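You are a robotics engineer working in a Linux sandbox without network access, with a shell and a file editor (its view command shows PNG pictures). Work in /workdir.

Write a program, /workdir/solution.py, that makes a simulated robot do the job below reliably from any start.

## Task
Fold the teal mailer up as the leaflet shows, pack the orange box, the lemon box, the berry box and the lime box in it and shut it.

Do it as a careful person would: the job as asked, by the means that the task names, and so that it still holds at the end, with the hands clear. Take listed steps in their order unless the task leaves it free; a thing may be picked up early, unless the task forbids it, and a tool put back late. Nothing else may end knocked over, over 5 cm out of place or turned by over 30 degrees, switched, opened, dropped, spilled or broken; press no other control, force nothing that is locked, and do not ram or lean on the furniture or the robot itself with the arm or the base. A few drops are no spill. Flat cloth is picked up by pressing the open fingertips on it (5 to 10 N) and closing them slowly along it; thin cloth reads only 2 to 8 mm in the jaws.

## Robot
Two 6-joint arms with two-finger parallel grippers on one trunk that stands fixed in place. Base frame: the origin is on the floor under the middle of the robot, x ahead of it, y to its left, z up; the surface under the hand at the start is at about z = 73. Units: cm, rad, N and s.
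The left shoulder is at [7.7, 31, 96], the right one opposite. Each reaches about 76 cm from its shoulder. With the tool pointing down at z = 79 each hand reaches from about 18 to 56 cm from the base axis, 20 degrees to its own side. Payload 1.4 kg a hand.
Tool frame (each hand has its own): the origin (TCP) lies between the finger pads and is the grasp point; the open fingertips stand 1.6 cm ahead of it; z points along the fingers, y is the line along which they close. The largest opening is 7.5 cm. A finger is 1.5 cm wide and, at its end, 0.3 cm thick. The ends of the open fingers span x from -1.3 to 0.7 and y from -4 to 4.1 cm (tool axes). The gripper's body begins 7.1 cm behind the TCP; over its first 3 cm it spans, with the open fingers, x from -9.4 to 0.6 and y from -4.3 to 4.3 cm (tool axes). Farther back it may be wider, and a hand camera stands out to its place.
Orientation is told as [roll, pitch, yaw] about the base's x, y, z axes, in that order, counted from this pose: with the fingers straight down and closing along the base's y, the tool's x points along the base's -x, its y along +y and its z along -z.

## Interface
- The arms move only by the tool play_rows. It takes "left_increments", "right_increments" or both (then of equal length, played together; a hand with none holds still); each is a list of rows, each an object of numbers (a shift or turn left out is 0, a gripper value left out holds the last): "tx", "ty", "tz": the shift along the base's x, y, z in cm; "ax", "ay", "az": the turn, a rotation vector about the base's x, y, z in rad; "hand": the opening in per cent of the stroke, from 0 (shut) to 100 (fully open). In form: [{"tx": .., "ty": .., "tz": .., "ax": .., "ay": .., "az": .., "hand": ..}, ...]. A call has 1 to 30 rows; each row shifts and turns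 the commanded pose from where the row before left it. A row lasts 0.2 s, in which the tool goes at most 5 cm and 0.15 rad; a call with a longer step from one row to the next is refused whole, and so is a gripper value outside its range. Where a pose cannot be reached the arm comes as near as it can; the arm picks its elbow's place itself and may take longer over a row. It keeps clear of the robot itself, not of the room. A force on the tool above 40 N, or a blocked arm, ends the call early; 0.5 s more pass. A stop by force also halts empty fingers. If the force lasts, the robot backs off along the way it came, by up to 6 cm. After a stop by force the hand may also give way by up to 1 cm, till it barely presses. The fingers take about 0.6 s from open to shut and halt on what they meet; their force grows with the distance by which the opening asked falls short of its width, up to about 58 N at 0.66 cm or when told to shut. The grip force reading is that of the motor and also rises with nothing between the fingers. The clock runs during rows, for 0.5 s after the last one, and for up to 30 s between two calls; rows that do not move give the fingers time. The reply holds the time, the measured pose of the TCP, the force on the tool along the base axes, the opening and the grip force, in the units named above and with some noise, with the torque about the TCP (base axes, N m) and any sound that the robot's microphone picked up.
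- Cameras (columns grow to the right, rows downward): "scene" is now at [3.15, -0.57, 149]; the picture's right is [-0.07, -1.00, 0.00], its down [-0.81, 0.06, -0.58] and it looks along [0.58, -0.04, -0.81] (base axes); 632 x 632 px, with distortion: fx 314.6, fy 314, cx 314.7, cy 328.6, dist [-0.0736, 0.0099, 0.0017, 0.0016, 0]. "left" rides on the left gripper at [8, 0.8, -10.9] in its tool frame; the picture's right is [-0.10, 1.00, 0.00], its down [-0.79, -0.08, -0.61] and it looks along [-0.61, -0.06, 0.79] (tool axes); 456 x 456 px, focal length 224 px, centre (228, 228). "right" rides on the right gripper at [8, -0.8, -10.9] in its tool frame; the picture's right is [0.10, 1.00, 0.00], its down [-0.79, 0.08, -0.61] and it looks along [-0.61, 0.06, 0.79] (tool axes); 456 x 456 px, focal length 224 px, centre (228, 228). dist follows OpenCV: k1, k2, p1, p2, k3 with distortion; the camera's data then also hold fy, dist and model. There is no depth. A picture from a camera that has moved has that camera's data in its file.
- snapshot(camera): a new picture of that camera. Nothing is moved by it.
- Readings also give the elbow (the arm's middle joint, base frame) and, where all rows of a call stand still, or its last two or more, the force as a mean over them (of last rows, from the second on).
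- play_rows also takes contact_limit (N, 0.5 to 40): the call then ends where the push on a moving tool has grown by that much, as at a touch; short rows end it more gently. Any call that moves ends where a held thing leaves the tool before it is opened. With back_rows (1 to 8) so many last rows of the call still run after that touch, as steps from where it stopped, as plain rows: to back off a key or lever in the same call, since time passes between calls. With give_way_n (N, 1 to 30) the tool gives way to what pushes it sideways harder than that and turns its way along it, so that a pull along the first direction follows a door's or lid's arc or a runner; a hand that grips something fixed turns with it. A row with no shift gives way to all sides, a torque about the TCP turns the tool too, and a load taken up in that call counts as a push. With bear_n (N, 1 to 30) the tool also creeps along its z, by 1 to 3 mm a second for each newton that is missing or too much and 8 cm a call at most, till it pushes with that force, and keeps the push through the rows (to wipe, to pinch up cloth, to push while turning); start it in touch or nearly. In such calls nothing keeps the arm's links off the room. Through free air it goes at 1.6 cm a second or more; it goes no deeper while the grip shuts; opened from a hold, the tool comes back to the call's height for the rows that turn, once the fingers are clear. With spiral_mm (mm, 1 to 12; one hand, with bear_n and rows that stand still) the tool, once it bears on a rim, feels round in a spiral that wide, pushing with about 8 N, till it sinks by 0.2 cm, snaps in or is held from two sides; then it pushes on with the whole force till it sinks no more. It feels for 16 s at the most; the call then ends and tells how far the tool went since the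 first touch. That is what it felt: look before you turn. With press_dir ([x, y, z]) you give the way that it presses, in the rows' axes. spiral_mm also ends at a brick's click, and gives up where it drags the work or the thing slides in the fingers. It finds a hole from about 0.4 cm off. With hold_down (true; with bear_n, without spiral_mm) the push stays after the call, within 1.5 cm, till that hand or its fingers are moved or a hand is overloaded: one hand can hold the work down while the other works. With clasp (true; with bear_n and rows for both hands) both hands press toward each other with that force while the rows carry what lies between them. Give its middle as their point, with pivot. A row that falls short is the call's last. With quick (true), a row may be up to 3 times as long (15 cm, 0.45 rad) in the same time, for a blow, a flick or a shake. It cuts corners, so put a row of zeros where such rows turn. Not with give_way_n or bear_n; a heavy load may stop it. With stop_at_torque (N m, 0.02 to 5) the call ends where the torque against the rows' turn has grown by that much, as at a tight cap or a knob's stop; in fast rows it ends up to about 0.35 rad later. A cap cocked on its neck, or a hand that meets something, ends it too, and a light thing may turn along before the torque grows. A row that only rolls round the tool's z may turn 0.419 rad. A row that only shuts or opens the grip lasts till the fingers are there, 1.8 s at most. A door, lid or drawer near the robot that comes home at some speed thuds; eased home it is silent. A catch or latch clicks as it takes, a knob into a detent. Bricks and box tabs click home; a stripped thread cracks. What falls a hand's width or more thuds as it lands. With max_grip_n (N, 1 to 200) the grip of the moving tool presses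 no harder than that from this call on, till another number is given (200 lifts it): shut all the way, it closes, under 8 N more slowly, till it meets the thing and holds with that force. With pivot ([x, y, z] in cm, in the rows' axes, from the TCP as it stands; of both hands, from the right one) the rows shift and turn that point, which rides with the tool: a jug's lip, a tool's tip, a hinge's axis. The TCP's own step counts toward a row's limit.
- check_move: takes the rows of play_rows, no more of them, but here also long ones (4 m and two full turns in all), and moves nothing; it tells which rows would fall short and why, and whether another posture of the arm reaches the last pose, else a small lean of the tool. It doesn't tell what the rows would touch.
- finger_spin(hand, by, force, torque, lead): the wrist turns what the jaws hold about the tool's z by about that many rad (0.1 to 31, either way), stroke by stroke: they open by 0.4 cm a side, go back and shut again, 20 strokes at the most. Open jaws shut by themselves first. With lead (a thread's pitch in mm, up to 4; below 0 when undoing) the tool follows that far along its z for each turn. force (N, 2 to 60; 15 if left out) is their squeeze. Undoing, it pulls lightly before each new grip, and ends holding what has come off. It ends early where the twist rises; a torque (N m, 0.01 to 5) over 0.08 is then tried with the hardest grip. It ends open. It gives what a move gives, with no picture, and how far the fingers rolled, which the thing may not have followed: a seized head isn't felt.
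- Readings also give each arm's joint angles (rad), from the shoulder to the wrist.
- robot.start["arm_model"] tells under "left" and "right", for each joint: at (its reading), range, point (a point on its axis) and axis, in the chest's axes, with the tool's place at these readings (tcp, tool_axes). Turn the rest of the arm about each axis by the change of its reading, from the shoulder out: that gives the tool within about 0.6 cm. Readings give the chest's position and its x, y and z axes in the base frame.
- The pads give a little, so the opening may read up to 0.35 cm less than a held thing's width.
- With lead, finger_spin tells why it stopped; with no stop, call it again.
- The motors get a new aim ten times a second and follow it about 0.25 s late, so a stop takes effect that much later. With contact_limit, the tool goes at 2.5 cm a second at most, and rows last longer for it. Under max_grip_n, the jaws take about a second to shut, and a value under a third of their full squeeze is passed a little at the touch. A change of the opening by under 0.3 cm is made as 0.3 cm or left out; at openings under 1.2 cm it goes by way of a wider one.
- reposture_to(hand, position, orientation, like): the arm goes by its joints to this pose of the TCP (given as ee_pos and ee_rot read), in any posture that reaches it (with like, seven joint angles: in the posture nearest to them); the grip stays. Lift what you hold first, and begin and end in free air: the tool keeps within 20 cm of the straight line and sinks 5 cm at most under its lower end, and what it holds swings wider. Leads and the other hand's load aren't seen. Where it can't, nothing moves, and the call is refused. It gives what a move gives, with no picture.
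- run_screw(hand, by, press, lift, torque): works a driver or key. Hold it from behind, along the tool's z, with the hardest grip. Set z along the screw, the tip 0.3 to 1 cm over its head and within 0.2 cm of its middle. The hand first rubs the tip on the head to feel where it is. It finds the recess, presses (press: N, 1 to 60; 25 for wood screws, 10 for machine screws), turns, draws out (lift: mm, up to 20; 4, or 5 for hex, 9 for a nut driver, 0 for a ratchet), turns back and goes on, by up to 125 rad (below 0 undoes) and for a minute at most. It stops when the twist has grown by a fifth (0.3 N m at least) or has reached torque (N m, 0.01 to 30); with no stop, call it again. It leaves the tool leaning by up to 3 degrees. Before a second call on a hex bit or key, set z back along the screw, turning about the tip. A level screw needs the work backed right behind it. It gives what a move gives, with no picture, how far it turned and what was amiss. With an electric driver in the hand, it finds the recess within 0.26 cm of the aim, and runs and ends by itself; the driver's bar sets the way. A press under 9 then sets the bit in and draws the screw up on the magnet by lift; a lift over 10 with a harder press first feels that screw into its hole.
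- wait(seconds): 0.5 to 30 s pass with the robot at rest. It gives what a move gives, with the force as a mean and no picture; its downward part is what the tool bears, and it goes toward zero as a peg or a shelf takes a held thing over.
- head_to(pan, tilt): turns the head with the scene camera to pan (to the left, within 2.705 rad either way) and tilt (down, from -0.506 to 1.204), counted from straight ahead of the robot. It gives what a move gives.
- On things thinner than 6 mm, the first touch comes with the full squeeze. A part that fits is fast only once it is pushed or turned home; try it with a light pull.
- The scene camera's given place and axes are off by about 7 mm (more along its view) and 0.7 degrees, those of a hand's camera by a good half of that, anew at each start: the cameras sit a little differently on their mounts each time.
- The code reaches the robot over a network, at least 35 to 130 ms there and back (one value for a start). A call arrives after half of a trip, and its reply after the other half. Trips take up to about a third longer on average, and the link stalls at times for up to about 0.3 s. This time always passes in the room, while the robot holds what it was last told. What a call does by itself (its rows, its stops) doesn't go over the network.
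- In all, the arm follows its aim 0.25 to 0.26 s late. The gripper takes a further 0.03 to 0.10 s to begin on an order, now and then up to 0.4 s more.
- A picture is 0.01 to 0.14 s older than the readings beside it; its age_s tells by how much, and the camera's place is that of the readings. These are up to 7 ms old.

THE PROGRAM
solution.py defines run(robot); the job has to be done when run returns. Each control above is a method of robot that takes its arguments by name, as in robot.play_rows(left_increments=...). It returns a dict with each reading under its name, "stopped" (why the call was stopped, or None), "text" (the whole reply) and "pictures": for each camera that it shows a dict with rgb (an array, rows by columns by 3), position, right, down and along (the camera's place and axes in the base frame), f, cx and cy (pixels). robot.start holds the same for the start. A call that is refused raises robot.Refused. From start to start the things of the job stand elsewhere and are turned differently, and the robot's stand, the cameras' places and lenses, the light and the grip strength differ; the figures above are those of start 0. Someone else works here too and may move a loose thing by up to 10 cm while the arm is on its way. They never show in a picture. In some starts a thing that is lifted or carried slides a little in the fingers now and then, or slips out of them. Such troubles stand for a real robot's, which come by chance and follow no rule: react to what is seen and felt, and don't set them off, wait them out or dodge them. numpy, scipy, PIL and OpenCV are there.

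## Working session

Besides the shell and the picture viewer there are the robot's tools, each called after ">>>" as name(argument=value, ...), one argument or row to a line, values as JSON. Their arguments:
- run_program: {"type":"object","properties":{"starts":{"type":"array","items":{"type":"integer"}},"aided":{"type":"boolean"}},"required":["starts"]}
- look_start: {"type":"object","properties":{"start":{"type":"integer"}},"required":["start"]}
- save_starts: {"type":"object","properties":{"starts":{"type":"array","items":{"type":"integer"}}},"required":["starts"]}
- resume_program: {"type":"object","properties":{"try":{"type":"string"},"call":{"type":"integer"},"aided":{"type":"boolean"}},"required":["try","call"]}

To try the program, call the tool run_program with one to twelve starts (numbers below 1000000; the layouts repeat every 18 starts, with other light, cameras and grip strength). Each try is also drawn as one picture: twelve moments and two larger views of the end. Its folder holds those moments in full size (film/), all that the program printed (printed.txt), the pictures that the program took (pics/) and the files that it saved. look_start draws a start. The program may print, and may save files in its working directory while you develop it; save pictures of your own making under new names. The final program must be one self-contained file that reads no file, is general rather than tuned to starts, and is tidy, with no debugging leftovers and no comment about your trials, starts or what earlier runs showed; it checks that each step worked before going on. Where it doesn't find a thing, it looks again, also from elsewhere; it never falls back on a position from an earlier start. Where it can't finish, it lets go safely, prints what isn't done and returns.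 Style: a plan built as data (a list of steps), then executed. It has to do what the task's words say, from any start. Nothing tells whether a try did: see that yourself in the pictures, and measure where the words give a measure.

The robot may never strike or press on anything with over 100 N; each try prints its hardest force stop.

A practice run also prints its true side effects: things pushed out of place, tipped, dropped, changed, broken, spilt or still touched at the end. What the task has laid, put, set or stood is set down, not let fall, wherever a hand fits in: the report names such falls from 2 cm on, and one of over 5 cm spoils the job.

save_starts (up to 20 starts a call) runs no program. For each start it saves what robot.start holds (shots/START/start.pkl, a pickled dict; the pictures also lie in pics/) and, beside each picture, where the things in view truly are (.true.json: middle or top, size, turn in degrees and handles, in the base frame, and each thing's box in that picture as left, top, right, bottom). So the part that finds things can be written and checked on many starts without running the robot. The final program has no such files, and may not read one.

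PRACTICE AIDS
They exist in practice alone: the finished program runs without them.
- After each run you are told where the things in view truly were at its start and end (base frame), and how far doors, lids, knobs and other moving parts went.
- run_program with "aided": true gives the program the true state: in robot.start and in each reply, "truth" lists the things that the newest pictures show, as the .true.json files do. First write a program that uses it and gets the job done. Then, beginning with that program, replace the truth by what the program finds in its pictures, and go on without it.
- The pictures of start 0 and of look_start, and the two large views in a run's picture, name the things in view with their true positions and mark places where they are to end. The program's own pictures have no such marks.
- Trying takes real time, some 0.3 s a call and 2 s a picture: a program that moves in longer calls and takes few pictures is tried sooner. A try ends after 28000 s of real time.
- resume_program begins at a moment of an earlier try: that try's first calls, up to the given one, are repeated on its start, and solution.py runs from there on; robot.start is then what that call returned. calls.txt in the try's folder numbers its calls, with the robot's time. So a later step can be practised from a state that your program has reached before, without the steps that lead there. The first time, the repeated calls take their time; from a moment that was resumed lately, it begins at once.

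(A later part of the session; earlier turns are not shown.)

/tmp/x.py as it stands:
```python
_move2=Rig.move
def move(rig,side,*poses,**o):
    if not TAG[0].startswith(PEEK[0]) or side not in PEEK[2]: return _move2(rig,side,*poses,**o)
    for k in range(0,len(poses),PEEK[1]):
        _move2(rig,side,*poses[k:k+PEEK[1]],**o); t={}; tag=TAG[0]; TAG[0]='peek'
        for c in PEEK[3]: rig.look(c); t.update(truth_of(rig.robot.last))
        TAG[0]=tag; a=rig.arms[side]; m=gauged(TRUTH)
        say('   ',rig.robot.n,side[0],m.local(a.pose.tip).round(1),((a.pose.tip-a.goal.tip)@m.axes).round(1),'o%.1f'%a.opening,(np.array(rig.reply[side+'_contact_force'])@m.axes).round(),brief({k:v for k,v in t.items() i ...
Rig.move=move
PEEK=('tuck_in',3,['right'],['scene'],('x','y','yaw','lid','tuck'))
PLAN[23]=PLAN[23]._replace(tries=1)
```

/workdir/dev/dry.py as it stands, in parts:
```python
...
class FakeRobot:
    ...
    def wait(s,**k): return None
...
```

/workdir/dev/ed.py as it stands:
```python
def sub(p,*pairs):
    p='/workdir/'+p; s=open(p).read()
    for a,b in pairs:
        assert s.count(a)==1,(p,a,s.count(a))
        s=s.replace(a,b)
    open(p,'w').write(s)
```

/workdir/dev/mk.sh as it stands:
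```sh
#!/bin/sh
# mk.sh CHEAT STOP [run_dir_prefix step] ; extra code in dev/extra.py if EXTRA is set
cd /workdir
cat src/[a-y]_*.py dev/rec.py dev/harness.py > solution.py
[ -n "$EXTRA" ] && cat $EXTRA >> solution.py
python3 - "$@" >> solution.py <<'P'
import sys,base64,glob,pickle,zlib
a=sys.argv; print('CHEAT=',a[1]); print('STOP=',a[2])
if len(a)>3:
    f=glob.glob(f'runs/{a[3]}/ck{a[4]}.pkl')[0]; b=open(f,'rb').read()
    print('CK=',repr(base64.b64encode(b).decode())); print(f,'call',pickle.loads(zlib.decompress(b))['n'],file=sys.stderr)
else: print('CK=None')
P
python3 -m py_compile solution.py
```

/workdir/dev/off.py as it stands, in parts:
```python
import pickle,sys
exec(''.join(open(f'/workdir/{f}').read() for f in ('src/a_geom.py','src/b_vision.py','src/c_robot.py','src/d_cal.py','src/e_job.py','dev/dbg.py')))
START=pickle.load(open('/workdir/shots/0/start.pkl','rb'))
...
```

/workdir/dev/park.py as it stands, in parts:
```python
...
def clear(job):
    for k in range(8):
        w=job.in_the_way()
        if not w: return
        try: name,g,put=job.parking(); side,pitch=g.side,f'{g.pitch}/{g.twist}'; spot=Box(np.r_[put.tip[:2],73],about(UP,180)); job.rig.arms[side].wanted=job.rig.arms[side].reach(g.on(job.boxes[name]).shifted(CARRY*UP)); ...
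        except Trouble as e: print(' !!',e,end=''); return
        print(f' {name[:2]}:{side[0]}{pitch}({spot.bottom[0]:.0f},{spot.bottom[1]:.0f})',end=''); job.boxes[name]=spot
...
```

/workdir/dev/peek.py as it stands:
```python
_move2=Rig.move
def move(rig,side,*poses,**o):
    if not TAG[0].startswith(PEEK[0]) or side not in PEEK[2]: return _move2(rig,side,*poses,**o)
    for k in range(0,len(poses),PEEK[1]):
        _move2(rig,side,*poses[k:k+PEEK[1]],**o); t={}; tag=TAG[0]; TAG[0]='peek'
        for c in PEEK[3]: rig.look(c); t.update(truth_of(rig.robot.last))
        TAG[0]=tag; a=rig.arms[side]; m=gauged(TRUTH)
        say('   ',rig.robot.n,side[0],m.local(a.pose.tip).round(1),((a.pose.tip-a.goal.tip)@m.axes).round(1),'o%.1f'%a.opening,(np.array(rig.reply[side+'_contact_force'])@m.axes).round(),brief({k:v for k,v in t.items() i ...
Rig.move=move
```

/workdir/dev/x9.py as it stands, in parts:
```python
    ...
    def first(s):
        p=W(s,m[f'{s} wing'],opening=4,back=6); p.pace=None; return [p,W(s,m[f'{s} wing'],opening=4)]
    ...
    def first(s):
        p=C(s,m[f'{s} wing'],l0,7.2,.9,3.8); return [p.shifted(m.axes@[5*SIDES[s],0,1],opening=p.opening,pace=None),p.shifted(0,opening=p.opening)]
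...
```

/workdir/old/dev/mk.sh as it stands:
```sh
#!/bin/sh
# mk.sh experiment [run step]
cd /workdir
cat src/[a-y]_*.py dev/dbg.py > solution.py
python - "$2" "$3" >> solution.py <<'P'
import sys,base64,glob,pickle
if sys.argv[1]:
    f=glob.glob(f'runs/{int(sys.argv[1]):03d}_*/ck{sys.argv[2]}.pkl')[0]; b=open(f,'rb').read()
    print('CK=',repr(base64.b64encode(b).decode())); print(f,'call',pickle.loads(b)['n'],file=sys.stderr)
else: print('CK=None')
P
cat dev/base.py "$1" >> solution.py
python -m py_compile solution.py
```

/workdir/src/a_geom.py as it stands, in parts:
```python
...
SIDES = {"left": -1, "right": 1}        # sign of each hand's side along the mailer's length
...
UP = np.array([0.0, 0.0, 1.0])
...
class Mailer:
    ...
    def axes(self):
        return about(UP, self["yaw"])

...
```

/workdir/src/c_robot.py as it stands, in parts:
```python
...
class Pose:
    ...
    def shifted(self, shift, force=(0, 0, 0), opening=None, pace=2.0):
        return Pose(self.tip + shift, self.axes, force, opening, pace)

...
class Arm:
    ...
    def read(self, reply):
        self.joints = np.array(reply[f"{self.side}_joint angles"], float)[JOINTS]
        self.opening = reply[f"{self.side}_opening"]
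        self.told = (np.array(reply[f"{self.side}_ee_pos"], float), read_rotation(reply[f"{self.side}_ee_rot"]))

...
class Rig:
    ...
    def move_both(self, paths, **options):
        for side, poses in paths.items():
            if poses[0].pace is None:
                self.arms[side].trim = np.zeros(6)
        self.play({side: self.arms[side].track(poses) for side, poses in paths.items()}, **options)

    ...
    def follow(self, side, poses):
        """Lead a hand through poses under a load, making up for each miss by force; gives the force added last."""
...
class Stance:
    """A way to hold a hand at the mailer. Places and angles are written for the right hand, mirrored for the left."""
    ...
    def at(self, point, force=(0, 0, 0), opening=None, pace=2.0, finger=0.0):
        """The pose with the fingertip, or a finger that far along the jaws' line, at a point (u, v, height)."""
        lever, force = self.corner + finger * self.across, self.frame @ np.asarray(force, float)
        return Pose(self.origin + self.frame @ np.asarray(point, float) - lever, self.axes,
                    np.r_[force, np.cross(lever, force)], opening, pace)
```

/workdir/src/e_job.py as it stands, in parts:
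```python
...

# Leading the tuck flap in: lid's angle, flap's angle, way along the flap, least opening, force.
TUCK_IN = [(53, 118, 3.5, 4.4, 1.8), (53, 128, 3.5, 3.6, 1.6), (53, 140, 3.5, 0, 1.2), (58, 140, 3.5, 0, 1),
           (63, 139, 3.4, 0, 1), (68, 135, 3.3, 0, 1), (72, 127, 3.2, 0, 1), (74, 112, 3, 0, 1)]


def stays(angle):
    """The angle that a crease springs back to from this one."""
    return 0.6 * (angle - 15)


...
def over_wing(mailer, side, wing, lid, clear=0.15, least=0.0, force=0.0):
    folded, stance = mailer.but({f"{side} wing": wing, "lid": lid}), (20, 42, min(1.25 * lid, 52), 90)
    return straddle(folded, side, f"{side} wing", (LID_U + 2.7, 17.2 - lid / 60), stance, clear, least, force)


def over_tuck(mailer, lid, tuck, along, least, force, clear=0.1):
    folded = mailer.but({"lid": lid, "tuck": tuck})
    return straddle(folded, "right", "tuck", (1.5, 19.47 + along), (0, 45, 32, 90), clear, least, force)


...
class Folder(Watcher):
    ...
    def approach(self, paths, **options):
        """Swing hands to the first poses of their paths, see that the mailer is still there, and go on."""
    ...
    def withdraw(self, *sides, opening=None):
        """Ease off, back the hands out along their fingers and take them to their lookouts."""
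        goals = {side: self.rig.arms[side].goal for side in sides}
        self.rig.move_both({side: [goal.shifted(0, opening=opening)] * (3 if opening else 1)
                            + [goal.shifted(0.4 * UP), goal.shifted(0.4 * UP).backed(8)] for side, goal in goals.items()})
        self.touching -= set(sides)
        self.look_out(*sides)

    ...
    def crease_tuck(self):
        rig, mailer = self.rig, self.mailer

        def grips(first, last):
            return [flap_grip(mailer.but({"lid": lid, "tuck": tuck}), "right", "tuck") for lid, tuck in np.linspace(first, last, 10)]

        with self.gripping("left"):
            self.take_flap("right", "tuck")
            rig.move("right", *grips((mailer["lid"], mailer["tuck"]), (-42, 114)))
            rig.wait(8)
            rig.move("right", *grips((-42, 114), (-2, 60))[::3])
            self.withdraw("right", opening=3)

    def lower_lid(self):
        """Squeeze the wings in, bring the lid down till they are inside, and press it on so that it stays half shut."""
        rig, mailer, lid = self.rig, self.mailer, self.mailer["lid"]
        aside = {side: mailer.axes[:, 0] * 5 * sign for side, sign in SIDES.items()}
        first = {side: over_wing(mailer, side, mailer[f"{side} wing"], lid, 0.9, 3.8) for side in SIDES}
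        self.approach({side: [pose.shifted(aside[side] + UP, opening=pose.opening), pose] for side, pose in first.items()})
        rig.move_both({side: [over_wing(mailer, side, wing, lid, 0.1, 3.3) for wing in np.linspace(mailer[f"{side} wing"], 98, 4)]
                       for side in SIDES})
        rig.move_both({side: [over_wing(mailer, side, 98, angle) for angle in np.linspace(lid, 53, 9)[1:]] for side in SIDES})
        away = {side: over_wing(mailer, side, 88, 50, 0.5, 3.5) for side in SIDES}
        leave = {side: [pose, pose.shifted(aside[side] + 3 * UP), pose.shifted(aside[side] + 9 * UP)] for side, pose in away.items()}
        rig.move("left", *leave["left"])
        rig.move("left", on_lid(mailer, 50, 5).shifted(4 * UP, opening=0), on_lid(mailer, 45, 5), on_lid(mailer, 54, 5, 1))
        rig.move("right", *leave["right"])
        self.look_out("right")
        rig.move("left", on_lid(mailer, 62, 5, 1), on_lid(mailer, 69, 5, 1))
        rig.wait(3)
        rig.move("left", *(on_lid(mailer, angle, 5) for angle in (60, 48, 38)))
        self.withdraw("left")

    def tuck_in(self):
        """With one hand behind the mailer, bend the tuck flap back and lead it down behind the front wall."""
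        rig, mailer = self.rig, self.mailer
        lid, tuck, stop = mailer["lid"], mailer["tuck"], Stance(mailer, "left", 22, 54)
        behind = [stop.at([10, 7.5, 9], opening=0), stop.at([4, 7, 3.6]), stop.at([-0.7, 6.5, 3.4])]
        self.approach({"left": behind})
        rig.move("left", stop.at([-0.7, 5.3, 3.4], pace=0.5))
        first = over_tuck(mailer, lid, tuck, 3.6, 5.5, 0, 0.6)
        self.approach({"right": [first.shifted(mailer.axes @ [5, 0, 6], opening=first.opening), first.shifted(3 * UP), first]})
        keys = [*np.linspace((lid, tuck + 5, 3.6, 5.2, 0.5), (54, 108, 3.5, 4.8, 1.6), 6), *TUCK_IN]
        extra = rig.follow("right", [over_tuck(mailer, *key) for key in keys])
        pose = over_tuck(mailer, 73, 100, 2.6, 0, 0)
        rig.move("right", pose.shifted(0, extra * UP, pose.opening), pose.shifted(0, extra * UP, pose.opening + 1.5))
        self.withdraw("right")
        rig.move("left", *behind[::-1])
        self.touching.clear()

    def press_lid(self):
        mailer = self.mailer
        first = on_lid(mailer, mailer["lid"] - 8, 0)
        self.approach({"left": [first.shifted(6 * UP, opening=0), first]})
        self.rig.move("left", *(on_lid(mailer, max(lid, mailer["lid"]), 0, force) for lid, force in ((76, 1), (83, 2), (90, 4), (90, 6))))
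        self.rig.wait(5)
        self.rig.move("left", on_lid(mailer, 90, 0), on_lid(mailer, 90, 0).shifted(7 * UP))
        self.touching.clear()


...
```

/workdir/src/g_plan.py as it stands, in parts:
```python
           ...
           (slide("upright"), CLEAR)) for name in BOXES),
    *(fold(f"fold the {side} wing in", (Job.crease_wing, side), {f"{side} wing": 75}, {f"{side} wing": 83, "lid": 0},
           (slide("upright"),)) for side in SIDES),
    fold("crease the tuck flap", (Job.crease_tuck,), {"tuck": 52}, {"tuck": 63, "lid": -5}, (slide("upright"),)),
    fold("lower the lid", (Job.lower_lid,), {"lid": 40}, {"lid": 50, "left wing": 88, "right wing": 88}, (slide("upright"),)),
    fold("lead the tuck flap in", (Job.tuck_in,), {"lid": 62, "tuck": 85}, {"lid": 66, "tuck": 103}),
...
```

>>> resume_program(
  try="108_start6",
  call=803,
  aided=true,
)

```text
start 6: the program ran to its end; ended at 1397 s after 50 calls; force stops 0; side effects: none; picture: runs/110_start6/film.png
truly, at the start (base frame, cm): teal mailer middle [33.7, -12.1, 73.1], turned -125.0 degrees; orange box middle [38.4, 22.9, 73.9], turned 16.0 degrees; teal mailer inside top [34.0, -12.3, 73.2], turned -125.0 degrees; lemon box middle [35.7, -34.9, 73.9], turned 110.0 degrees; berry box middle [59.0, 20.3, 73.9], turned 101.0 degrees; lime box middle [51.1, -29.2, 74.1], turned 41.0 degrees; teal mailer right back ear middle [33.8, -24.6, 73.1], turned to 0.0 degrees (shut 90.0, open 0.0); teal mailer right outer wall middle [27.5, -21.0, 73.1], turned to 0.0 degrees (shut 90.0, open 0.0); teal mailer right wall top middle [25.9, -23.2, 73.1], turned to -0.0 degrees (shut 90.0, open 0.0); teal mailer right inner wall middle [24.4, -25.4, 73.1], turned to -0.0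 degrees (shut 90.0, open 0.0); teal mailer back wall middle [39.7, -16.4, 73.1], turned to -0.0 degrees (shut 90.0, open 0.0); teal mailer right lid wing middle [40.5, -28.2, 73.1], turned to 0.0 degrees (shut 90.0, open 0.0); teal mailer left front ear middle [33.6, 0.3, 73.1], turned to -0.0 degrees (shut 90.0, open 0.0); teal mailer right front ear middle [21.9, -16.3, 73.1], turned to 0.0 degrees (shut 90.0, open 0.0); teal mailer lid middle [45.7, -20.5, 73.1], turned to -0.0 degrees (shut 90.0, open 0.0); teal mailer front wall middle [27.6, -7.9, 73.1], turned to 0.0 degrees (shut 90.0, open 0.0)
truly, at the end (base frame, cm): teal mailer middle [43.6, -1.8, 73.1], turned -90.0 degrees; orange box middle [44.1, 3.4, 74.1], turned -1.0 degrees; teal mailer inside top [44.0, -1.8, 73.2], turned -90.0 degrees; lemon box middle [43.7, -7.4, 74.1], turned 178.0 degrees; berry box middle [44.1, 0.2, 74.1], turned 179.0 degrees; lime box middle [44.2, -3.5, 74.1], turned -1.0 degrees; cracked liner middle [39.5, -49.0, 81.7], turned 90.0 degrees; flask cup middle [37.5, -65.0, 89.6], turned -90.0 degrees; mill crank middle [39.0, 50.3, 76.1], turned -90.0 degrees; domed thumb nut middle [45.0, 47.0, 75.0], turned 90.0 degrees; ring burr middle [33.5, 58.5, 74.3], turned -120.0 degrees; flask casing middle [37.5, -65.0, 80.5], turned -90.0 degrees; parts board middle [45.0, 50.0, 74.1], turned -90.0 degrees; mill spindle middle [51.0, 53.5, 80.0], turned 90.0 degrees; setting wheel middle [45.0, 53.3, 74.4], turned 90.0 degrees; cone burr middle [51.0, 47.0, 75.1], turned 90.0 degrees
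truly, parts that move: teal mailer right back ear turns from 90 (shut) to 0 (open) degrees: 0 at the start, 0 to 0 on the way, 0 at the end; teal mailer right outer wall turns from 90 (shut) to 0 (open) degrees: 0 at the start, 0 to 89.5 on the way, 89.5 at the end; teal mailer right wall top turns from 90 (shut) to 0 (open) degrees: -0 at the start, -0 to 86.5 on the way, 86.4 at the end; teal mailer right inner wall turns from 90 (shut) to 0 (open) degrees: -0 at the start, -0 to 92.7 on the way, 92.7 at the end; teal mailer back wall turns from 90 (shut) to 0 (open) degrees: -0 at the start, -0 to -0 on the way, -0 at the end; teal mailer right lid wing turns from 90 (shut) to 0 (open) degrees: 0 at the start, 0 to 91.4 on the way, 91.4 at the end; teal mailer left front ear turns from 90 (shut) to 0 (open) degrees: -0 at the start, -0 to -0 on the way, -0 at the end; teal mailer right front ear turns from 90 (shut) to 0 (open) degrees: 0 at the start, 0 to 0 on the way, 0 at the end
FAILED 23 could not lead the tuck flap in
c 854 cpu 4 {}
```

```bash
cd /workdir; cut -c1-130 runs/110_start6/log.txt
```

```text
== 23 c805
[c805 t1352] tuck_in
    818 r [ 1.3 -3.2 12.8] [ 0.1 -0.2 -0.3] o5.2 [0. 1. 2.] x=43.1 y=-1.3 yaw=-95 tuck=62 lid=42
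    820 r [ 1.1 -2.9 12.5] [-0.1  0.2  0.3] o5.2 [1. 0. 2.] x=43.1 y=-1.3 yaw=-95 tuck=64 lid=45
    822 r [ 1.3 -3.  11.2] [ 0.   0.  -0.1] o5.2 [-0. -1.  1.] x=43.1 y=-1.3 yaw=-95 tuck=72 lid=51
    824 r [ 1.3 -3.1 10.2] [ 0.2 -0.1 -0.2] o4.9 [-1. -0.  3.] x=43.1 y=-1.3 yaw=-94 tuck=77 lid=56
    826 r [ 1.  -2.6  9.9] [-0.1  0.1  0.2] o4.9 [ 1. -2.  2.] x=43.2 y=-1.3 yaw=-94 tuck=78 lid=63
    828 r [ 0.9 -2.7  9.4] [-0.3 -0.1  0.4] o4.9 [ 1. -4.  2.] x=43.4 y=-1.3 yaw=-94 tuck=82 lid=66
    830 r [ 0.9 -2.6  9.2] [-0.3 -0.1  0.3] o4.4 [ 1. -6.  2.] x=43.8 y=-1.3 yaw=-94 tuck=89 lid=66
    832 r [ 1.  -2.8  8.7] [-0.3 -0.3  0.1] o3.6 [ 1. -5.  2.] x=44.0 y=-1.3 yaw=-94 tuck=95 lid=67
    834 r [ 1.  -3.3  8.3] [-0.3 -0.7 -0.1] o2.6 [ 0. -5.  3.] x=44.4 y=-1.3 yaw=-94 tuck=95 lid=68
    836 r [ 0.9 -3.4  7.8] [-0.2 -0.7 -0.1] o2.6 [-1. -3.  3.] x=44.4 y=-1.4 yaw=-94 tuck=94 lid=71
    838 r [ 1.  -3.6  7.2] [ 0.1 -0.3 -0.1] o2.6 [-1. -3.  3.] x=44.7 y=-1.6 yaw=-93 tuck=92 lid=74
    840 r [ 1.  -3.5  6.9] [ 0.2 -0.   0.2] o3.1 [ 1. -4.  4.] x=44.7 y=-1.6 yaw=-92 tuck=92 lid=76
    842 r [ 1.1 -3.4  6.6] [0.2 0.3 0.3] o3.6 [-0. -4.  3.] x=44.7 y=-1.6 yaw=-92 tuck=89 lid=79
    844 r [ 1.1 -3.4  6.5] [0.5 0.8 0.4] o3.9 [-0. -1.  2.] x=44.5 y=-1.8 yaw=-91 tuck=86 lid=80
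    846 r [ 1.  -4.7  5.8] [ 0.5 -0.4 -0.8] o5.0 [-1.  2.  0.] x=43.8 y=-1.8 yaw=-90 tuck=71 lid=75
     -> front=90 back=90 lid=49 tuck=62 lfe=90 lbe=90 lo=90 lr=90 li=90 lw=93 rfe=90 rbe=90 ro=90 rr=90 ri=90 rw=94 x=43.2 y=-1.7 
FAILED 23 could not lead the tuck flap in
```

```bash
cd /workdir; (cat dev/peek.py; echo "PEEK=('press_lid',1,['left'],['scene','right'],('x','y','yaw','lid','tuck'))"; echo "PLAN[24]=PLAN[24]._replace(tries=1)") > /tmp/x.py; EXTRA=/tmp/x.py sh dev/mk.sh 0 25 109_start6 24
```

```text
runs/109_start6/ck24.pkl call 851
```

>>> resume_program(
  try="109_start6",
  call=850,
  aided=true,
)

```text
start 6: the program ran to its end; ended at 1417 s after 31 calls; force stops 0; side effects: none; picture: runs/111_start6/film.png
truly, at the start (base frame, cm): teal mailer middle [33.7, -12.1, 73.1], turned -125.0 degrees; orange box middle [38.4, 22.9, 73.9], turned 16.0 degrees; teal mailer inside top [34.0, -12.3, 73.2], turned -125.0 degrees; lemon box middle [35.7, -34.9, 73.9], turned 110.0 degrees; berry box middle [59.0, 20.3, 73.9], turned 101.0 degrees; lime box middle [51.1, -29.2, 74.1], turned 41.0 degrees; teal mailer right back ear middle [33.8, -24.6, 73.1], turned to 0.0 degrees (shut 90.0, open 0.0); teal mailer right outer wall middle [27.5, -21.0, 73.1], turned to 0.0 degrees (shut 90.0, open 0.0); teal mailer right wall top middle [25.9, -23.2, 73.1], turned to -0.0 degrees (shut 90.0, open 0.0); teal mailer right inner wall middle [24.4, -25.4, 73.1], turned to -0.0 degrees (shut 90.0, open 0.0); teal mailer back wall middle [39.7, -16.4, 73.1], turned to -0.0 degrees (shut 90.0, open 0.0); teal mailer right lid wing middle [40.5, -28.2, 73.1], turned to 0.0 degrees (shut 90.0, open 0.0); teal mailer left front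 ear middle [33.6, 0.3, 73.1], turned to -0.0 degrees (shut 90.0, open 0.0); teal mailer right front ear middle [21.9, -16.3, 73.1], turned to 0.0 degrees (shut 90.0, open 0.0); teal mailer lid middle [45.7, -20.5, 73.1], turned to -0.0 degrees (shut 90.0, open 0.0); teal mailer front wall middle [27.6, -7.9, 73.1], turned to 0.0 degrees (shut 90.0, open 0.0)
truly, at the end (base frame, cm): cracked liner middle [39.5, -49.0, 81.7], turned 90.0 degrees; flask cup middle [37.5, -65.0, 89.6], turned -90.0 degrees; mill crank middle [39.0, 50.3, 76.1], turned -90.0 degrees; domed thumb nut middle [45.0, 47.0, 75.0], turned 90.0 degrees; ring burr middle [33.5, 58.5, 74.3], turned -120.0 degrees; flask casing middle [37.5, -65.0, 80.5], turned -90.0 degrees; parts board middle [45.0, 50.0, 74.1], turned -90.0 degrees; setting wheel middle [45.0, 53.3, 74.4], turned 90.0 degrees; mill spindle middle [51.0, 53.5, 80.0], turned 90.0 degrees; cone burr middle [51.0, 47.0, 75.1], turned 90.0 degrees; teal mailer right wall top middle [42.0, -9.6, 78.1], turned to 86.5 degrees (shut 90.0, open 0.0); teal mailer right outer wall middle [42.0, -9.8, 75.6], turned to 89.5 degrees (shut 90.0, open 0.0); teal mailer right inner wall middle [42.0, -9.3, 75.7], turned to 92.7 degrees (shut 90.0, open 0.0); mill body middle [47.0, 70.0, 76.5], turned -90.0 degrees; teal mailer left wall top middle [43.6, 6.5, 78.1], turned to 91.9 degrees (shut 90.0, open 0.0)
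truly, parts that move: teal mailer right back ear turns from 90 (shut) to 0 (open) degrees: 0 at the start, 0 to 0 on the way, 0 at the end; teal mailer right outer wall turns from 90 (shut) to 0 (open) degrees: 0 at the start, 0 to 89.5 on the way, 89.5 at the end; teal mailer right wall top turns from 90 (shut) to 0 (open) degrees: -0 at the start, -0 to 86.5 on the way, 86.5 at the end; teal mailer right inner wall turns from 90 (shut) to 0 (open) degrees: -0 at the start, -0 to 92.7 on the way, 92.7 at the end; teal mailer back wall turns from 90 (shut) to 0 (open) degrees: -0 at the start, -0 to -0 on the way, -0 at the end; teal mailer right lid wing turns from 90 (shut) to 0 (open) degrees: 0 at the start, 0 to 91.4 on the way, 91.4 at the end; teal mailer left front ear turns from 90 (shut) to 0 (open) degrees: -0 at the start, -0 to -0 on the way, -0 at the end; teal mailer right front ear turns from 90 (shut) to 0 (open) degrees: 0 at the start, 0 to 0 on the way, 0 at the end
DONE 25
c 882 cpu 3 {}
```

```bash
cd /workdir; cut -c1-130 runs/111_start6/log.txt; ls start0/pics
```

```text
== 24 c852
[c852 t1391] press_lid
    861 l [ 0.4 -2.3  7.5] [-0.   0.1  0. ] o0.0 [0. 1. 1.] x=42.8 y=-1.6 yaw=-96 lid=73 tuck=101
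    864 l [ 0.1 -2.8  6.2] [-0.3 -0.2 -0.4] o0.0 [-1.  0.  3.] x=42.8 y=-1.6 yaw=-96 lid=82 tuck=96
    867 l [-0.1 -3.   5.1] [-0.5 -0.4 -0.6] o0.0 [-0.  0.  3.] lid=91 tuck=88
    870 l [-0.1 -2.9  5. ] [-0.5 -0.3 -0.7] o0.0 [-0. -2.  6.] lid=91 tuck=88
    874 l [-0.  -2.8  5.2] [-0.4 -0.1 -0.5] o0.0 [ 0. -1. -1.] lid=91 tuck=88
    877 l [ 0.4 -2.3 13.1] [-0.   0.4  0.4] o0.0 [-1.  1. -1.] lid=91 tuck=88
     -> front=90 back=90 lid=93 tuck=91 lfe=90 lbe=90 lo=90 lr=90 li=90 lw=77 rfe=90 rbe=90 ro=90 rr=90 ri=90 rw=93 x=42.3 y=-1.5 
000_left.json
000_left.png
000_right.json
000_right.png
000_scene.json
000_scene.png
```

```bash
cd /workdir; python3 - <<'P'
exec(open('dev/ed.py').read())
s=open('src/e_job.py').read()
a=s.index('# Leading the tuck flap in'); b=s.index('def stays(')
s=s[:a]+'''# Leading the tuck flap in: lid's angle, flap's angle, way along the flap, clearance, lean, force.
TUCK_IN = [(55, 62, 5.3, -0.35, 8, 0), (55, 71, 5.1, -0.4, 9, 0.5), (54, 80, 5.05, -0.35, 12, 0.8), (53, 90, 4.9, -0.2, 16, 1),
           (52, 100, 4.7, 0, 20, 1), (52, 116, 4.1, 0.1, 28, 1), (54, 127, 3.6, 0.1, 32, 1), (59, 127, 3.5, 0.1, 32, 1),
           (64, 125, 3.4, 0.1, 32, 1), (68, 121, 3.3, 0.1, 32, 1), (72, 115, 3.2, 0.1, 32, 1), (74, 109, 3.1, 0.1, 32, 1)]


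'''+s[b:]
open('src/e_job.py','w').write(s)
sub('src/e_job.py',('def over_tuck(mailer, lid, tuck, along, least, force, clear=0.1):','def over_tuck(mailer, lid, tuck, along, clear, lean, force):'),
('(0, 45, 32, 90), clear, least, force)','(0, 45, lean, 90), clear, 0, force)'),
('''        lid, tuck, stop = mailer["lid"], mailer["tuck"], Stance(mailer, "left", 22, 54)
''','''        stop = Stance(mailer, "left", 22, 54)
'''),
('''        first = over_tuck(mailer, lid, tuck, 3.6, 5.5, 0, 0.6)
        self.approach({"right": [first.shifted(mailer.axes @ [5, 0, 6], opening=first.opening), first.shifted(3 * UP), first]})
        keys = [*np.linspace((lid, tuck + 5, 3.6, 5.2, 0.5), (54, 108, 3.5, 4.8, 1.6), 6), *TUCK_IN]
        extra = rig.follow("right", [over_tuck(mailer, *key) for key in keys])
        pose = over_tuck(mailer, 73, 100, 2.6, 0, 0)
''','''        way = [over_tuck(mailer, *key) for key in TUCK_IN]
        self.approach({"right": [way[0].shifted(mailer.axes @ [4, 0, 8], opening=way[0].opening), way[0].shifted(4 * UP)]})
        extra = rig.follow("right", way)
        pose = over_tuck(mailer, 73, 100, 2.6, 0.1, 32, 0)
'''))
P
python3 dev/dry.py "35.5,-1 35.5,2,4,1 35.5,-5,-4,-1.3" tuck_in; (cat dev/peek.py; echo "PEEK=('tuck_in',3,['right'],['scene'],('x','y','yaw','lid','tuck'))"; echo "PLAN[23]=PLAN[23]._replace(tries=1)") > /tmp/x.py; EXTRA=/tmp/x.py sh dev/mk.sh 0 25 108_start6 23
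```

```text
x0,y0 35.5 -1.0 0 0
   tuck_in {'hands': 2.9}
x0,y0 35.5 2.0 4.0 1.0
   tuck_in {'hands': 2.9}
x0,y0 35.5 -5.0 -4.0 -1.3
   tuck_in {'l.j3': 5.7, 'hands': 2.9}runs/108_start6/ck23.pkl call 804
```

>>> resume_program(
  try="108_start6",
  call=803,
  aided=true,
)

```text
start 6: the program ran to its end; ended at 1395 s after 47 calls; force stops 0; side effects: none; picture: runs/112_start6/film.png
truly, at the start (base frame, cm): teal mailer middle [33.7, -12.1, 73.1], turned -125.0 degrees; orange box middle [38.4, 22.9, 73.9], turned 16.0 degrees; teal mailer inside top [34.0, -12.3, 73.2], turned -125.0 degrees; lemon box middle [35.7, -34.9, 73.9], turned 110.0 degrees; berry box middle [59.0, 20.3, 73.9], turned 101.0 degrees; lime box middle [51.1, -29.2, 74.1], turned 41.0 degrees; teal mailer right back ear middle [33.8, -24.6, 73.1], turned to 0.0 degrees (shut 90.0, open 0.0); teal mailer right outer wall middle [27.5, -21.0, 73.1], turned to 0.0 degrees (shut 90.0, open 0.0); teal mailer right wall top middle [25.9, -23.2, 73.1], turned to -0.0 degrees (shut 90.0, open 0.0); teal mailer right inner wall middle [24.4, -25.4, 73.1], turned to -0.0 degrees (shut 90.0, open 0.0); teal mailer back wall middle [39.7, -16.4, 73.1], turned to -0.0 degrees (shut 90.0, open 0.0); teal mailer right lid wing middle [40.5, -28.2, 73.1], turned to 0.0 degrees (shut 90.0, open 0.0); teal mailer left front ear middle [33.6, 0.3, 73.1], turned to -0.0 degrees (shut 90.0, open 0.0); teal mailer right front ear middle [21.9, -16.3, 73.1], turned to 0.0 degrees (shut 90.0, open 0.0); teal mailer lid middle [45.7, -20.5, 73.1], turned to -0.0 degrees (shut 90.0, open 0.0); teal mailer front wall middle [27.6, -7.9, 73.1], turned to 0.0 degrees (shut 90.0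, open 0.0)
truly, at the end (base frame, cm): teal mailer middle [39.9, -1.8, 73.1], turned -97.0 degrees; orange box middle [41.1, 3.3, 74.1], turned -7.0 degrees; teal mailer inside top [40.3, -1.9, 73.2], turned -97.0 degrees; lemon box middle [39.5, -7.5, 74.1], turned 172.0 degrees; berry box middle [40.8, 0.1, 74.1], turned 174.0 degrees; lime box middle [40.4, -3.6, 74.1], turned -7.0 degrees; cracked liner middle [39.5, -49.0, 81.7], turned 90.0 degrees; flask cup middle [37.5, -65.0, 89.6], turned -90.0 degrees; mill crank middle [39.0, 50.3, 76.1], turned -90.0 degrees; domed thumb nut middle [45.0, 47.0, 75.0], turned 90.0 degrees; ring burr middle [33.5, 58.5, 74.3], turned -120.0 degrees; parts board middle [45.0, 50.0, 74.1], turned -90.0 degrees; setting wheel middle [45.0, 53.3, 74.4], turned 90.0 degrees; flask casing middle [37.5, -65.0, 80.5], turned -90.0 degrees; mill spindle middle [51.0, 53.5, 80.0], turned 90.0 degrees; cone burr middle [51.0, 47.0, 75.1], turned 90.0 degrees
truly, parts that move: teal mailer right back ear turns from 90 (shut) to 0 (open) degrees: 0 at the start, 0 to 0 on the way, 0 at the end; teal mailer right outer wall turns from 90 (shut) to 0 (open) degrees: 0 at the start, 0 to 89.5 on the way, 89.5 at the end; teal mailer right wall top turns from 90 (shut) to 0 (open) degrees: -0 at the start, -0 to 86.5 on the way, 86.4 at the end; teal mailer right inner wall turns from 90 (shut) to 0 (open) degrees: -0 at the start, -0 to 92.7 on the way, 92.7 at the end; teal mailer back wall turns from 90 (shut) to 0 (open) degrees: -0 at the start, -0 to -0 on the way, -0 at the end; teal mailer right lid wing turns from 90 (shut) to 0 (open) degrees: 0 at the start, 0 to 91.4 on the way, 91.4 at the end; teal mailer left front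 ear turns from 90 (shut) to 0 (open) degrees: -0 at the start, -0 to -0 on the way, -0 at the end; teal mailer right front ear turns from 90 (shut) to 0 (open) degrees: 0 at the start, 0 to 0 on the way, 0 at the end
FAILED 23 could not lead the tuck flap in
c 851 cpu 4 {}
```

```bash
cd /workdir; cut -c1-130 runs/112_start6/log.txt
```

```text
== 23 c805
[c805 t1352] tuck_in
    818 r [ 1.1 -4.   9. ] [-0.2  0.1  0.2] o7.5 [0. 1. 1.] x=43.1 y=-1.3 yaw=-95 tuck=61 lid=49
    820 r [ 1.2 -3.3  8.4] [-0.1  0.1  0.2] o7.5 [ 1. -2.  2.] x=43.1 y=-1.3 yaw=-95 tuck=61 lid=50
    822 r [ 1.1 -2.9  8.1] [-0.1  0.   0.1] o6.9 [-1.  0.  0.] x=43.0 y=-1.3 yaw=-95 tuck=68 lid=52
    824 r [ 1.  -2.1  8.5] [-0.2  0.4  0.4] o6.1 [-2.  3.  1.] x=42.9 y=-1.3 yaw=-95 tuck=85 lid=46
    826 r [ 1.1 -1.7  8.5] [0.  0.5 0.4] o5.7 [-1.  1.  1.] x=42.8 y=-1.4 yaw=-95 tuck=88 lid=41
    828 r [ 1.  -0.2  9.2] [-0.   0.7  0.8] o4.2 [-1.  3.  1.] x=41.9 y=-1.4 yaw=-96 tuck=112 lid=29
    830 r [ 1.  -0.2  8.9] [-0.   0.3  0.6] o4.1 [0. 1. 4.] x=41.8 y=-1.4 yaw=-96 tuck=115 lid=31
    832 r [ 1.  -0.1  8.7] [-0.1  0.5  1. ] o4.1 [ 3. -1.  8.] x=41.8 y=-1.3 yaw=-96 tuck=115 lid=34
    834 r [ 1.  -0.   8.6] [-0.3  0.8  1.5] o4.1 [ 3. -1.  8.] x=41.9 y=-1.2 yaw=-97 tuck=115 lid=38
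    836 r [1.  0.1 8.5] [-0.4  1.2  1.8] o4.1 [1. 0. 8.] x=41.9 y=-1.1 yaw=-97 tuck=115 lid=41
    838 r [0.9 0.  8.2] [-0.5  1.4  2. ] o4.2 [ 2. -0.  8.] x=42.0 y=-1.1 yaw=-97 tuck=113 lid=47
    840 r [ 1.  -0.3  7.9] [-0.4  1.4  1.9] o4.3 [2. 1. 8.] x=42.0 y=-1.1 yaw=-97 tuck=113 lid=47
    842 r [ 1.3 -1.4  7.5] [-0.1  0.8  1. ] o5.1 [-1.  2.  2.] x=41.9 y=-1.1 yaw=-97 tuck=88 lid=44
     -> front=90 back=90 lid=40 tuck=59 lfe=90 lbe=90 lo=90 lr=90 li=90 lw=93 rfe=90 rbe=90 ro=90 rr=90 ri=90 rw=93 x=39.6 y=-1.7 
FAILED 23 could not lead the tuck flap in
```

```bash
cd /workdir; python3 - <<'P'
exec(open('dev/ed.py').read())
s=open('src/e_job.py').read()
a=s.index('# Leading the tuck flap in'); b=s.index('def stays(')
s=s[:a]+'''# Leading the tuck flap in: lid's angle, flap's angle, way along the flap, least opening, force.
TUCK_IN = [(52, 116, 3.5, 4.2, 1.6), (53, 126, 3.4, 0, 1.3), (58, 126, 3.4, 0, 1.2), (63, 124, 3.3, 0, 1.2),
           (68, 120, 3.2, 0, 1.2), (72, 114, 3.1, 0, 1.2), (75, 108, 3.1, 0, 1.2)]


'''+s[b:]
a=s.index('    def lower_lid(self):'); b=s.index('    def press_lid(self):')
s=s[:a]+'''    def lower_lid(self):
        """Keep both wings in and bring the lid down till they are between the side walls."""
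        rig, mailer, lid = self.rig, self.mailer, self.mailer["lid"]
        aside = {side: mailer.axes[:, 0] * 5 * sign + UP for side, sign in SIDES.items()}
        first = {side: over_wing(mailer, side, 76, lid, 0.6, 4.4) for side in SIDES}
        self.approach({side: [pose.shifted(aside[side], opening=pose.opening), pose] for side, pose in first.items()})
        rig.move_both({side: [over_wing(mailer, side, 94, lid, 0.1, 4.4, 0.5),
                              *(over_wing(mailer, side, 94, angle, 0.1, 0, 0.5) for angle in np.linspace(lid, 58, 10)[1:])]
                       for side in SIDES})
        rig.wait(3)
        last = {side: over_wing(mailer, side, 84, 36, 0.6, 4) for side in SIDES}
        rig.move_both({side: [over_wing(mailer, side, 88, 48, 0.3, 3.5), pose, pose.shifted(aside[side])] for side, pose in last.items()})
        self.touching.clear()

    def tuck_in(self):
        """With one hand behind the mailer, bend the tuck flap back and lead it down behind the front wall."""
        rig, mailer = self.rig, self.mailer
        lid, stop = mailer["lid"], Stance(mailer, "left", 22, 54)
        behind = [stop.at([10, 7.5, 9], opening=0), stop.at([4, 7, 3.6]), stop.at([-0.7, 6.5, 3.4])]
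        self.approach({"left": behind})
        rig.move("left", stop.at([-0.7, 5.3, 3.4], pace=0.5))
        first, low = over_tuck(mailer, lid, 68, 3.6, 5.2, 0, 0.6), min(lid + 16, 58)
        self.approach({"right": [first.shifted(mailer.axes @ [5, 0, 6], opening=first.opening), first.shifted(3 * UP), first]})
        rig.move("right", *(over_tuck(mailer, lid + share * (low - lid), tuck, 3.6, 5, force)
                            for share, tuck, force in ((0.3, 73, 0.8), (0.6, 76, 1), (0.9, 82, 1.3), (1, 92, 1.5), (1, 104, 1.6))))
        extra = rig.follow("right", [over_tuck(mailer, *key) for key in TUCK_IN])
        pose = over_tuck(mailer, 74, 100, 2.6, 0, 0)
        rig.move("right", pose.shifted(0, extra * UP, pose.opening), pose.shifted(0, extra * UP, pose.opening + 1.5))
        self.withdraw("right")
        rig.move("left", *behind[::-1])
        self.touching.clear()

'''+s[b:]
open('src/e_job.py','w').write(s)
sub('src/e_job.py',('def over_tuck(mailer, lid, tuck, along, clear, lean, force):','def over_tuck(mailer, lid, tuck, along, least, force, clear=0.1):'),
('(0, 45, lean, 90), clear, 0, force)','(0, 45, 32, 90), clear, least, force)'),
('(mailer["lid"], mailer["tuck"]), (-42, 114))','(mailer["lid"], mailer["tuck"]), (-58, 130))'),
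('grips((-42, 114), (-2, 60))[::3]','grips((-58, 130), (2, 70))'))
sub('src/g_plan.py',('{"tuck": 52}, {"tuck": 63, "lid": -5}','{"tuck": 60}, {"tuck": 72, "lid": -10}'),
('{"lid": 40}, {"lid": 50, "left wing": 88, "right wing": 88}','{"lid": 28}, {"lid": 35, "left wing": 88, "right wing": 88}'),
('{f"{side} wing": 75}, {f"{side} wing": 83, "lid": 0}','{f"{side} wing": 78}, {f"{side} wing": 87, "lid": 0}'))
P
python3 dev/dry.py "35.5,-1 35.5,2,4,1 35.5,-5,-4,-1.3" crease_tuck lower_lid tuck_in; (cat dev/peek.py; echo "PEEK=('crease_tuck',5,['right'],['scene'],('x','y','yaw','lid','tuck'))"; echo "PLAN[23]=PLAN[23]._replace(tries=1)") > /tmp/x.py; EXTRA=/tmp/x.py sh dev/mk.sh 0 25 108_start6 21
```

```text
x0,y0 35.5 -1.0 0 0
   crease_tuck {'l.body': -0.0}
   lower_lid {'l.j3': 1.7, 'r.j3': 1.7}
   tuck_in {'hands': 2.3}
x0,y0 35.5 2.0 4.0 1.0
   crease_tuck {'l.body': -0.0, 'r.j3': 1.7}
   lower_lid {'l.j3': 1.7, 'r.j3': 1.7}
   tuck_in {'hands': 2.3}
x0,y0 35.5 -5.0 -4.0 -1.3
   crease_tuck {'l.body': -0.0, 'r.j2': 5.3, 'r.body': -0.0}
   lower_lid {'l.j3': 1.7, 'r.j3': 1.7}
   tuck_in {'l.j3': 5.7, 'hands': 2.3}runs/108_start6/ck21.pkl call 763
```

>>> resume_program(
  try="108_start6",
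  call=762,
  aided=true,
)

```text
start 6: the program ran to its end; ended at 1388 s after 75 calls; force stops 0; side effects: none; picture: runs/113_start6/film.png
truly, at the start (base frame, cm): teal mailer middle [33.7, -12.1, 73.1], turned -125.0 degrees; orange box middle [38.4, 22.9, 73.9], turned 16.0 degrees; teal mailer inside top [34.0, -12.3, 73.2], turned -125.0 degrees; lemon box middle [35.7, -34.9, 73.9], turned 110.0 degrees; berry box middle [59.0, 20.3, 73.9], turned 101.0 degrees; lime box middle [51.1, -29.2, 74.1], turned 41.0 degrees; teal mailer right back ear middle [33.8, -24.6, 73.1], turned to 0.0 degrees (shut 90.0, open 0.0); teal mailer right outer wall middle [27.5, -21.0, 73.1], turned to 0.0 degrees (shut 90.0, open 0.0); teal mailer right wall top middle [25.9, -23.2, 73.1], turned to -0.0 degrees (shut 90.0, open 0.0); teal mailer right inner wall middle [24.4, -25.4, 73.1], turned to -0.0 degrees (shut 90.0, open 0.0); teal mailer back wall middle [39.7, -16.4, 73.1], turned to -0.0 degrees (shut 90.0, open 0.0); teal mailer right lid wing middle [40.5, -28.2, 73.1], turned to 0.0 degrees (shut 90.0, open 0.0); teal mailer left front ear middle [33.6, 0.3, 73.1], turned to -0.0 degrees (shut 90.0, open 0.0); teal mailer right front ear middle [21.9, -16.3, 73.1], turned to 0.0 degrees (shut 90.0, open 0.0); teal mailer lid middle [45.7, -20.5, 73.1], turned to -0.0 degrees (shut 90.0, open 0.0); teal mailer front wall middle [27.6, -7.9, 73.1], turned to 0.0 degrees (shut 90.0, open 0.0)
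truly, at the end (base frame, cm): teal mailer middle [40.4, -2.7, 73.1], turned -89.0 degrees; orange box middle [40.7, 2.6, 74.1], turned 1.0 degrees; teal mailer inside top [40.8, -2.7, 73.2], turned -89.0 degrees; lemon box middle [40.7, -8.3, 74.1], turned -180.0 degrees; berry box middle [40.8, -0.7, 74.1], turned -178.0 degrees; lime box middle [41.1, -4.4, 74.1], turned 2.0 degrees; cracked liner middle [39.5, -49.0, 81.7], turned 90.0 degrees; flask cup middle [37.5, -65.0, 89.6], turned -90.0 degrees; mill crank middle [39.0, 50.3, 76.1], turned -90.0 degrees; domed thumb nut middle [45.0, 47.0, 75.0], turned 90.0 degrees; ring burr middle [33.5, 58.5, 74.3], turned -120.0 degrees; flask casing middle [37.5, -65.0, 80.5], turned -90.0 degrees; parts board middle [45.0, 50.0, 74.1], turned -90.0 degrees; mill spindle middle [51.0, 53.5, 80.0], turned 90.0 degrees; setting wheel middle [45.0, 53.3, 74.4], turned 90.0 degrees; cone burr middle [51.0, 47.0, 75.1], turned 90.0 degrees
truly, parts that move: teal mailer right back ear turns from 90 (shut) to 0 (open) degrees: 0 at the start, 0 to 0 on the way, 0 at the end; teal mailer right outer wall turns from 90 (shut) to 0 (open) degrees: 0 at the start, 0 to 90.5 on the way, 89.5 at the end; teal mailer right wall top turns from 90 (shut) to 0 (open) degrees: -0 at the start, -0 to 87.6 on the way, 86.5 at the end; teal mailer right inner wall turns from 90 (shut) to 0 (open) degrees: -0 at the start, -0 to 93.1 on the way, 92.7 at the end; teal mailer back wall turns from 90 (shut) to 0 (open) degrees: -0 at the start, -0 to 90.2 on the way, 90 at the end; teal mailer right lid wing turns from 90 (shut) to 0 (open) degrees: 0 at the start, 0 to 154.5 on the way, 91.4 at the end; teal mailer left front ear turns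 from 90 (shut) to 0 (open) degrees: -0 at the start, -0 to -0 on the way, -0 at the end; teal mailer right front ear turns from 90 (shut) to 0 (open) degrees: 0 at the start, 0 to 0 on the way, 0 at the end
FAILED 23 could not lead the tuck flap in
c 838 cpu 17 {}
```

```bash
cd /workdir; cut -c1-150 runs/113_start6/log.txt
```

```text
== 21 c764
[c764 t1267] crease_tuck
    777 r [ 4.1  4.6 17.4] [-0.2  0.2  0.4] o0.2 [-1.  1.  0.] x=42.4 y=-0.9 yaw=-89 tuck=2
    779 r [ 4.1  4.6 17.4] [-0.2  0.2  0.4] o0.2 [0. 2. 0.] x=42.4 y=-0.9 yaw=-89 tuck=2
    781 r [ 4.2  7.3 16.5] [-0.2 -0.2  0.7] o0.2 [0. 0. 2.] x=42.5 y=-0.8 yaw=-89 tuck=52 lid=-15
    783 r [ 4.5 10.1 12. ] [-0.6 -0.1  1.1] o0.2 [ 0. -4.  1.] x=42.9 y=-0.5 yaw=-87 tuck=123 lid=-45
    786 r [ 4.4  6.8 14.5] [-0.6 -0.2  0.5] o0.2 [-1.  1.  1.] x=42.9 y=-0.5 yaw=-87 tuck=100 lid=-26
    788 r [ 4.3  1.8 15.6] [-0.3 -0.1  0.2] o0.2 [-2.  4.  2.] x=42.8 y=-0.6 yaw=-88 tuck=68 lid=3
     -> front=90 back=90 lid=-7 tuck=69 lfe=90 lbe=90 lo=90 lr=90 li=90 lw=92 rfe=90 rbe=90 ro=90 rr=90 ri=90 rw=86 x=42.5 y=-0.5 yaw=-88 ERR 
== 22 c795
[c795 t1316] lower_lid
     -> lid=32 tuck=63 lw=90 rw=88 x=43.8 y=-0.0 yaw=-85 ERR tuck-6
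== 23 c809
[c809 t1343] tuck_in
     -> lid=35 tuck=71 rw=89 x=40.0 y=-2.5 yaw=-89 ERR 
FAILED 23 could not lead the tuck flap in
```

```bash
cd /workdir; (cat dev/peek.py; echo "PEEK=('tuck_in',2,['right','left'],['scene','right'],('x','y','yaw','lid','tuck'))"; echo "PLAN[23]=PLAN[23]._replace(tries=1)") > /tmp/x.py; EXTRA=/tmp/x.py sh dev/mk.sh 0 24 113_start6 23
```

```text
runs/113_start6/ck23.pkl call 809
```

>>> resume_program(
  try="113_start6",
  call=808,
  aided=true,
)

```text
start 6: the program ran to its end; ended at 1390 s after 62 calls; force stops 0; side effects: none; picture: runs/114_start6/film.png
truly, at the start (base frame, cm): teal mailer middle [33.7, -12.1, 73.1], turned -125.0 degrees; orange box middle [38.4, 22.9, 73.9], turned 16.0 degrees; teal mailer inside top [34.0, -12.3, 73.2], turned -125.0 degrees; lemon box middle [35.7, -34.9, 73.9], turned 110.0 degrees; berry box middle [59.0, 20.3, 73.9], turned 101.0 degrees; lime box middle [51.1, -29.2, 74.1], turned 41.0 degrees; teal mailer right back ear middle [33.8, -24.6, 73.1], turned to 0.0 degrees (shut 90.0, open 0.0); teal mailer right outer wall middle [27.5, -21.0, 73.1], turned to 0.0 degrees (shut 90.0, open 0.0); teal mailer right wall top middle [25.9, -23.2, 73.1], turned to -0.0 degrees (shut 90.0, open 0.0); teal mailer right inner wall middle [24.4, -25.4, 73.1], turned to -0.0 degrees (shut 90.0, open 0.0); teal mailer back wall middle [39.7, -16.4, 73.1], turned to -0.0 degrees (shut 90.0, open 0.0); teal mailer right lid wing middle [40.5, -28.2, 73.1], turned to 0.0 degrees (shut 90.0, open 0.0); teal mailer left front ear middle [33.6, 0.3, 73.1], turned to -0.0 degrees (shut 90.0, open 0.0); teal mailer right front ear middle [21.9, -16.3, 73.1], turned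 to 0.0 degrees (shut 90.0, open 0.0); teal mailer lid middle [45.7, -20.5, 73.1], turned to -0.0 degrees (shut 90.0, open 0.0); teal mailer front wall middle [27.6, -7.9, 73.1], turned to 0.0 degrees (shut 90.0, open 0.0)
truly, at the end (base frame, cm): teal mailer middle [40.7, -2.4, 73.1], turned -92.0 degrees; orange box middle [41.2, 2.9, 74.1], turned -1.0 degrees; teal mailer inside top [41.1, -2.4, 73.2], turned -92.0 degrees; lemon box middle [40.7, -8.0, 74.1], turned 178.0 degrees; berry box middle [41.2, -0.4, 74.1], turned 180.0 degrees; lime box middle [41.3, -4.1, 74.1], turned -1.0 degrees; cracked liner middle [39.5, -49.0, 81.7], turned 90.0 degrees; flask cup middle [37.5, -65.0, 89.6], turned -90.0 degrees; mill crank middle [39.0, 50.3, 76.1], turned -90.0 degrees; domed thumb nut middle [45.0, 47.0, 75.0], turned 90.0 degrees; ring burr middle [33.5, 58.5, 74.3], turned -120.0 degrees; parts board middle [45.0, 50.0, 74.1], turned -90.0 degrees; setting wheel middle [45.0, 53.3, 74.4], turned 90.0 degrees; mill spindle middle [51.0, 53.5, 80.0], turned 90.0 degrees; flask casing middle [37.5, -65.0, 80.5], turned -90.0 degrees; cone burr middle [51.0, 47.0, 75.1], turned 90.0 degrees
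truly, parts that move: teal mailer right back ear turns from 90 (shut) to 0 (open) degrees: 0 at the start, 0 to 0 on the way, 0 at the end; teal mailer right outer wall turns from 90 (shut) to 0 (open) degrees: 0 at the start, 0 to 89.5 on the way, 89.5 at the end; teal mailer right wall top turns from 90 (shut) to 0 (open) degrees: -0 at the start, -0 to 86.6 on the way, 86.5 at the end; teal mailer right inner wall turns from 90 (shut) to 0 (open) degrees: -0 at the start, -0 to 92.7 on the way, 92.7 at the end; teal mailer back wall turns from 90 (shut) to 0 (open) degrees: -0 at the start, -0 to 91.4 on the way, 91.3 at the end; teal mailer right lid wing turns from 90 (shut) to 0 (open) degrees: 0 at the start, 0 to 98.6 on the way, 91.4 at the end; teal mailer left front ear turns from 90 (shut) to 0 (open) degrees: -0 at the start, -0 to 89.4 on the way, 89.4 at the end; teal mailer right front ear turns from 90 (shut) to 0 (open) degrees: 0 at the start, 0 to 0 on the way, 0 at the end
FAILED 23 could not lead the tuck flap in
c 871 cpu 6 {}
```

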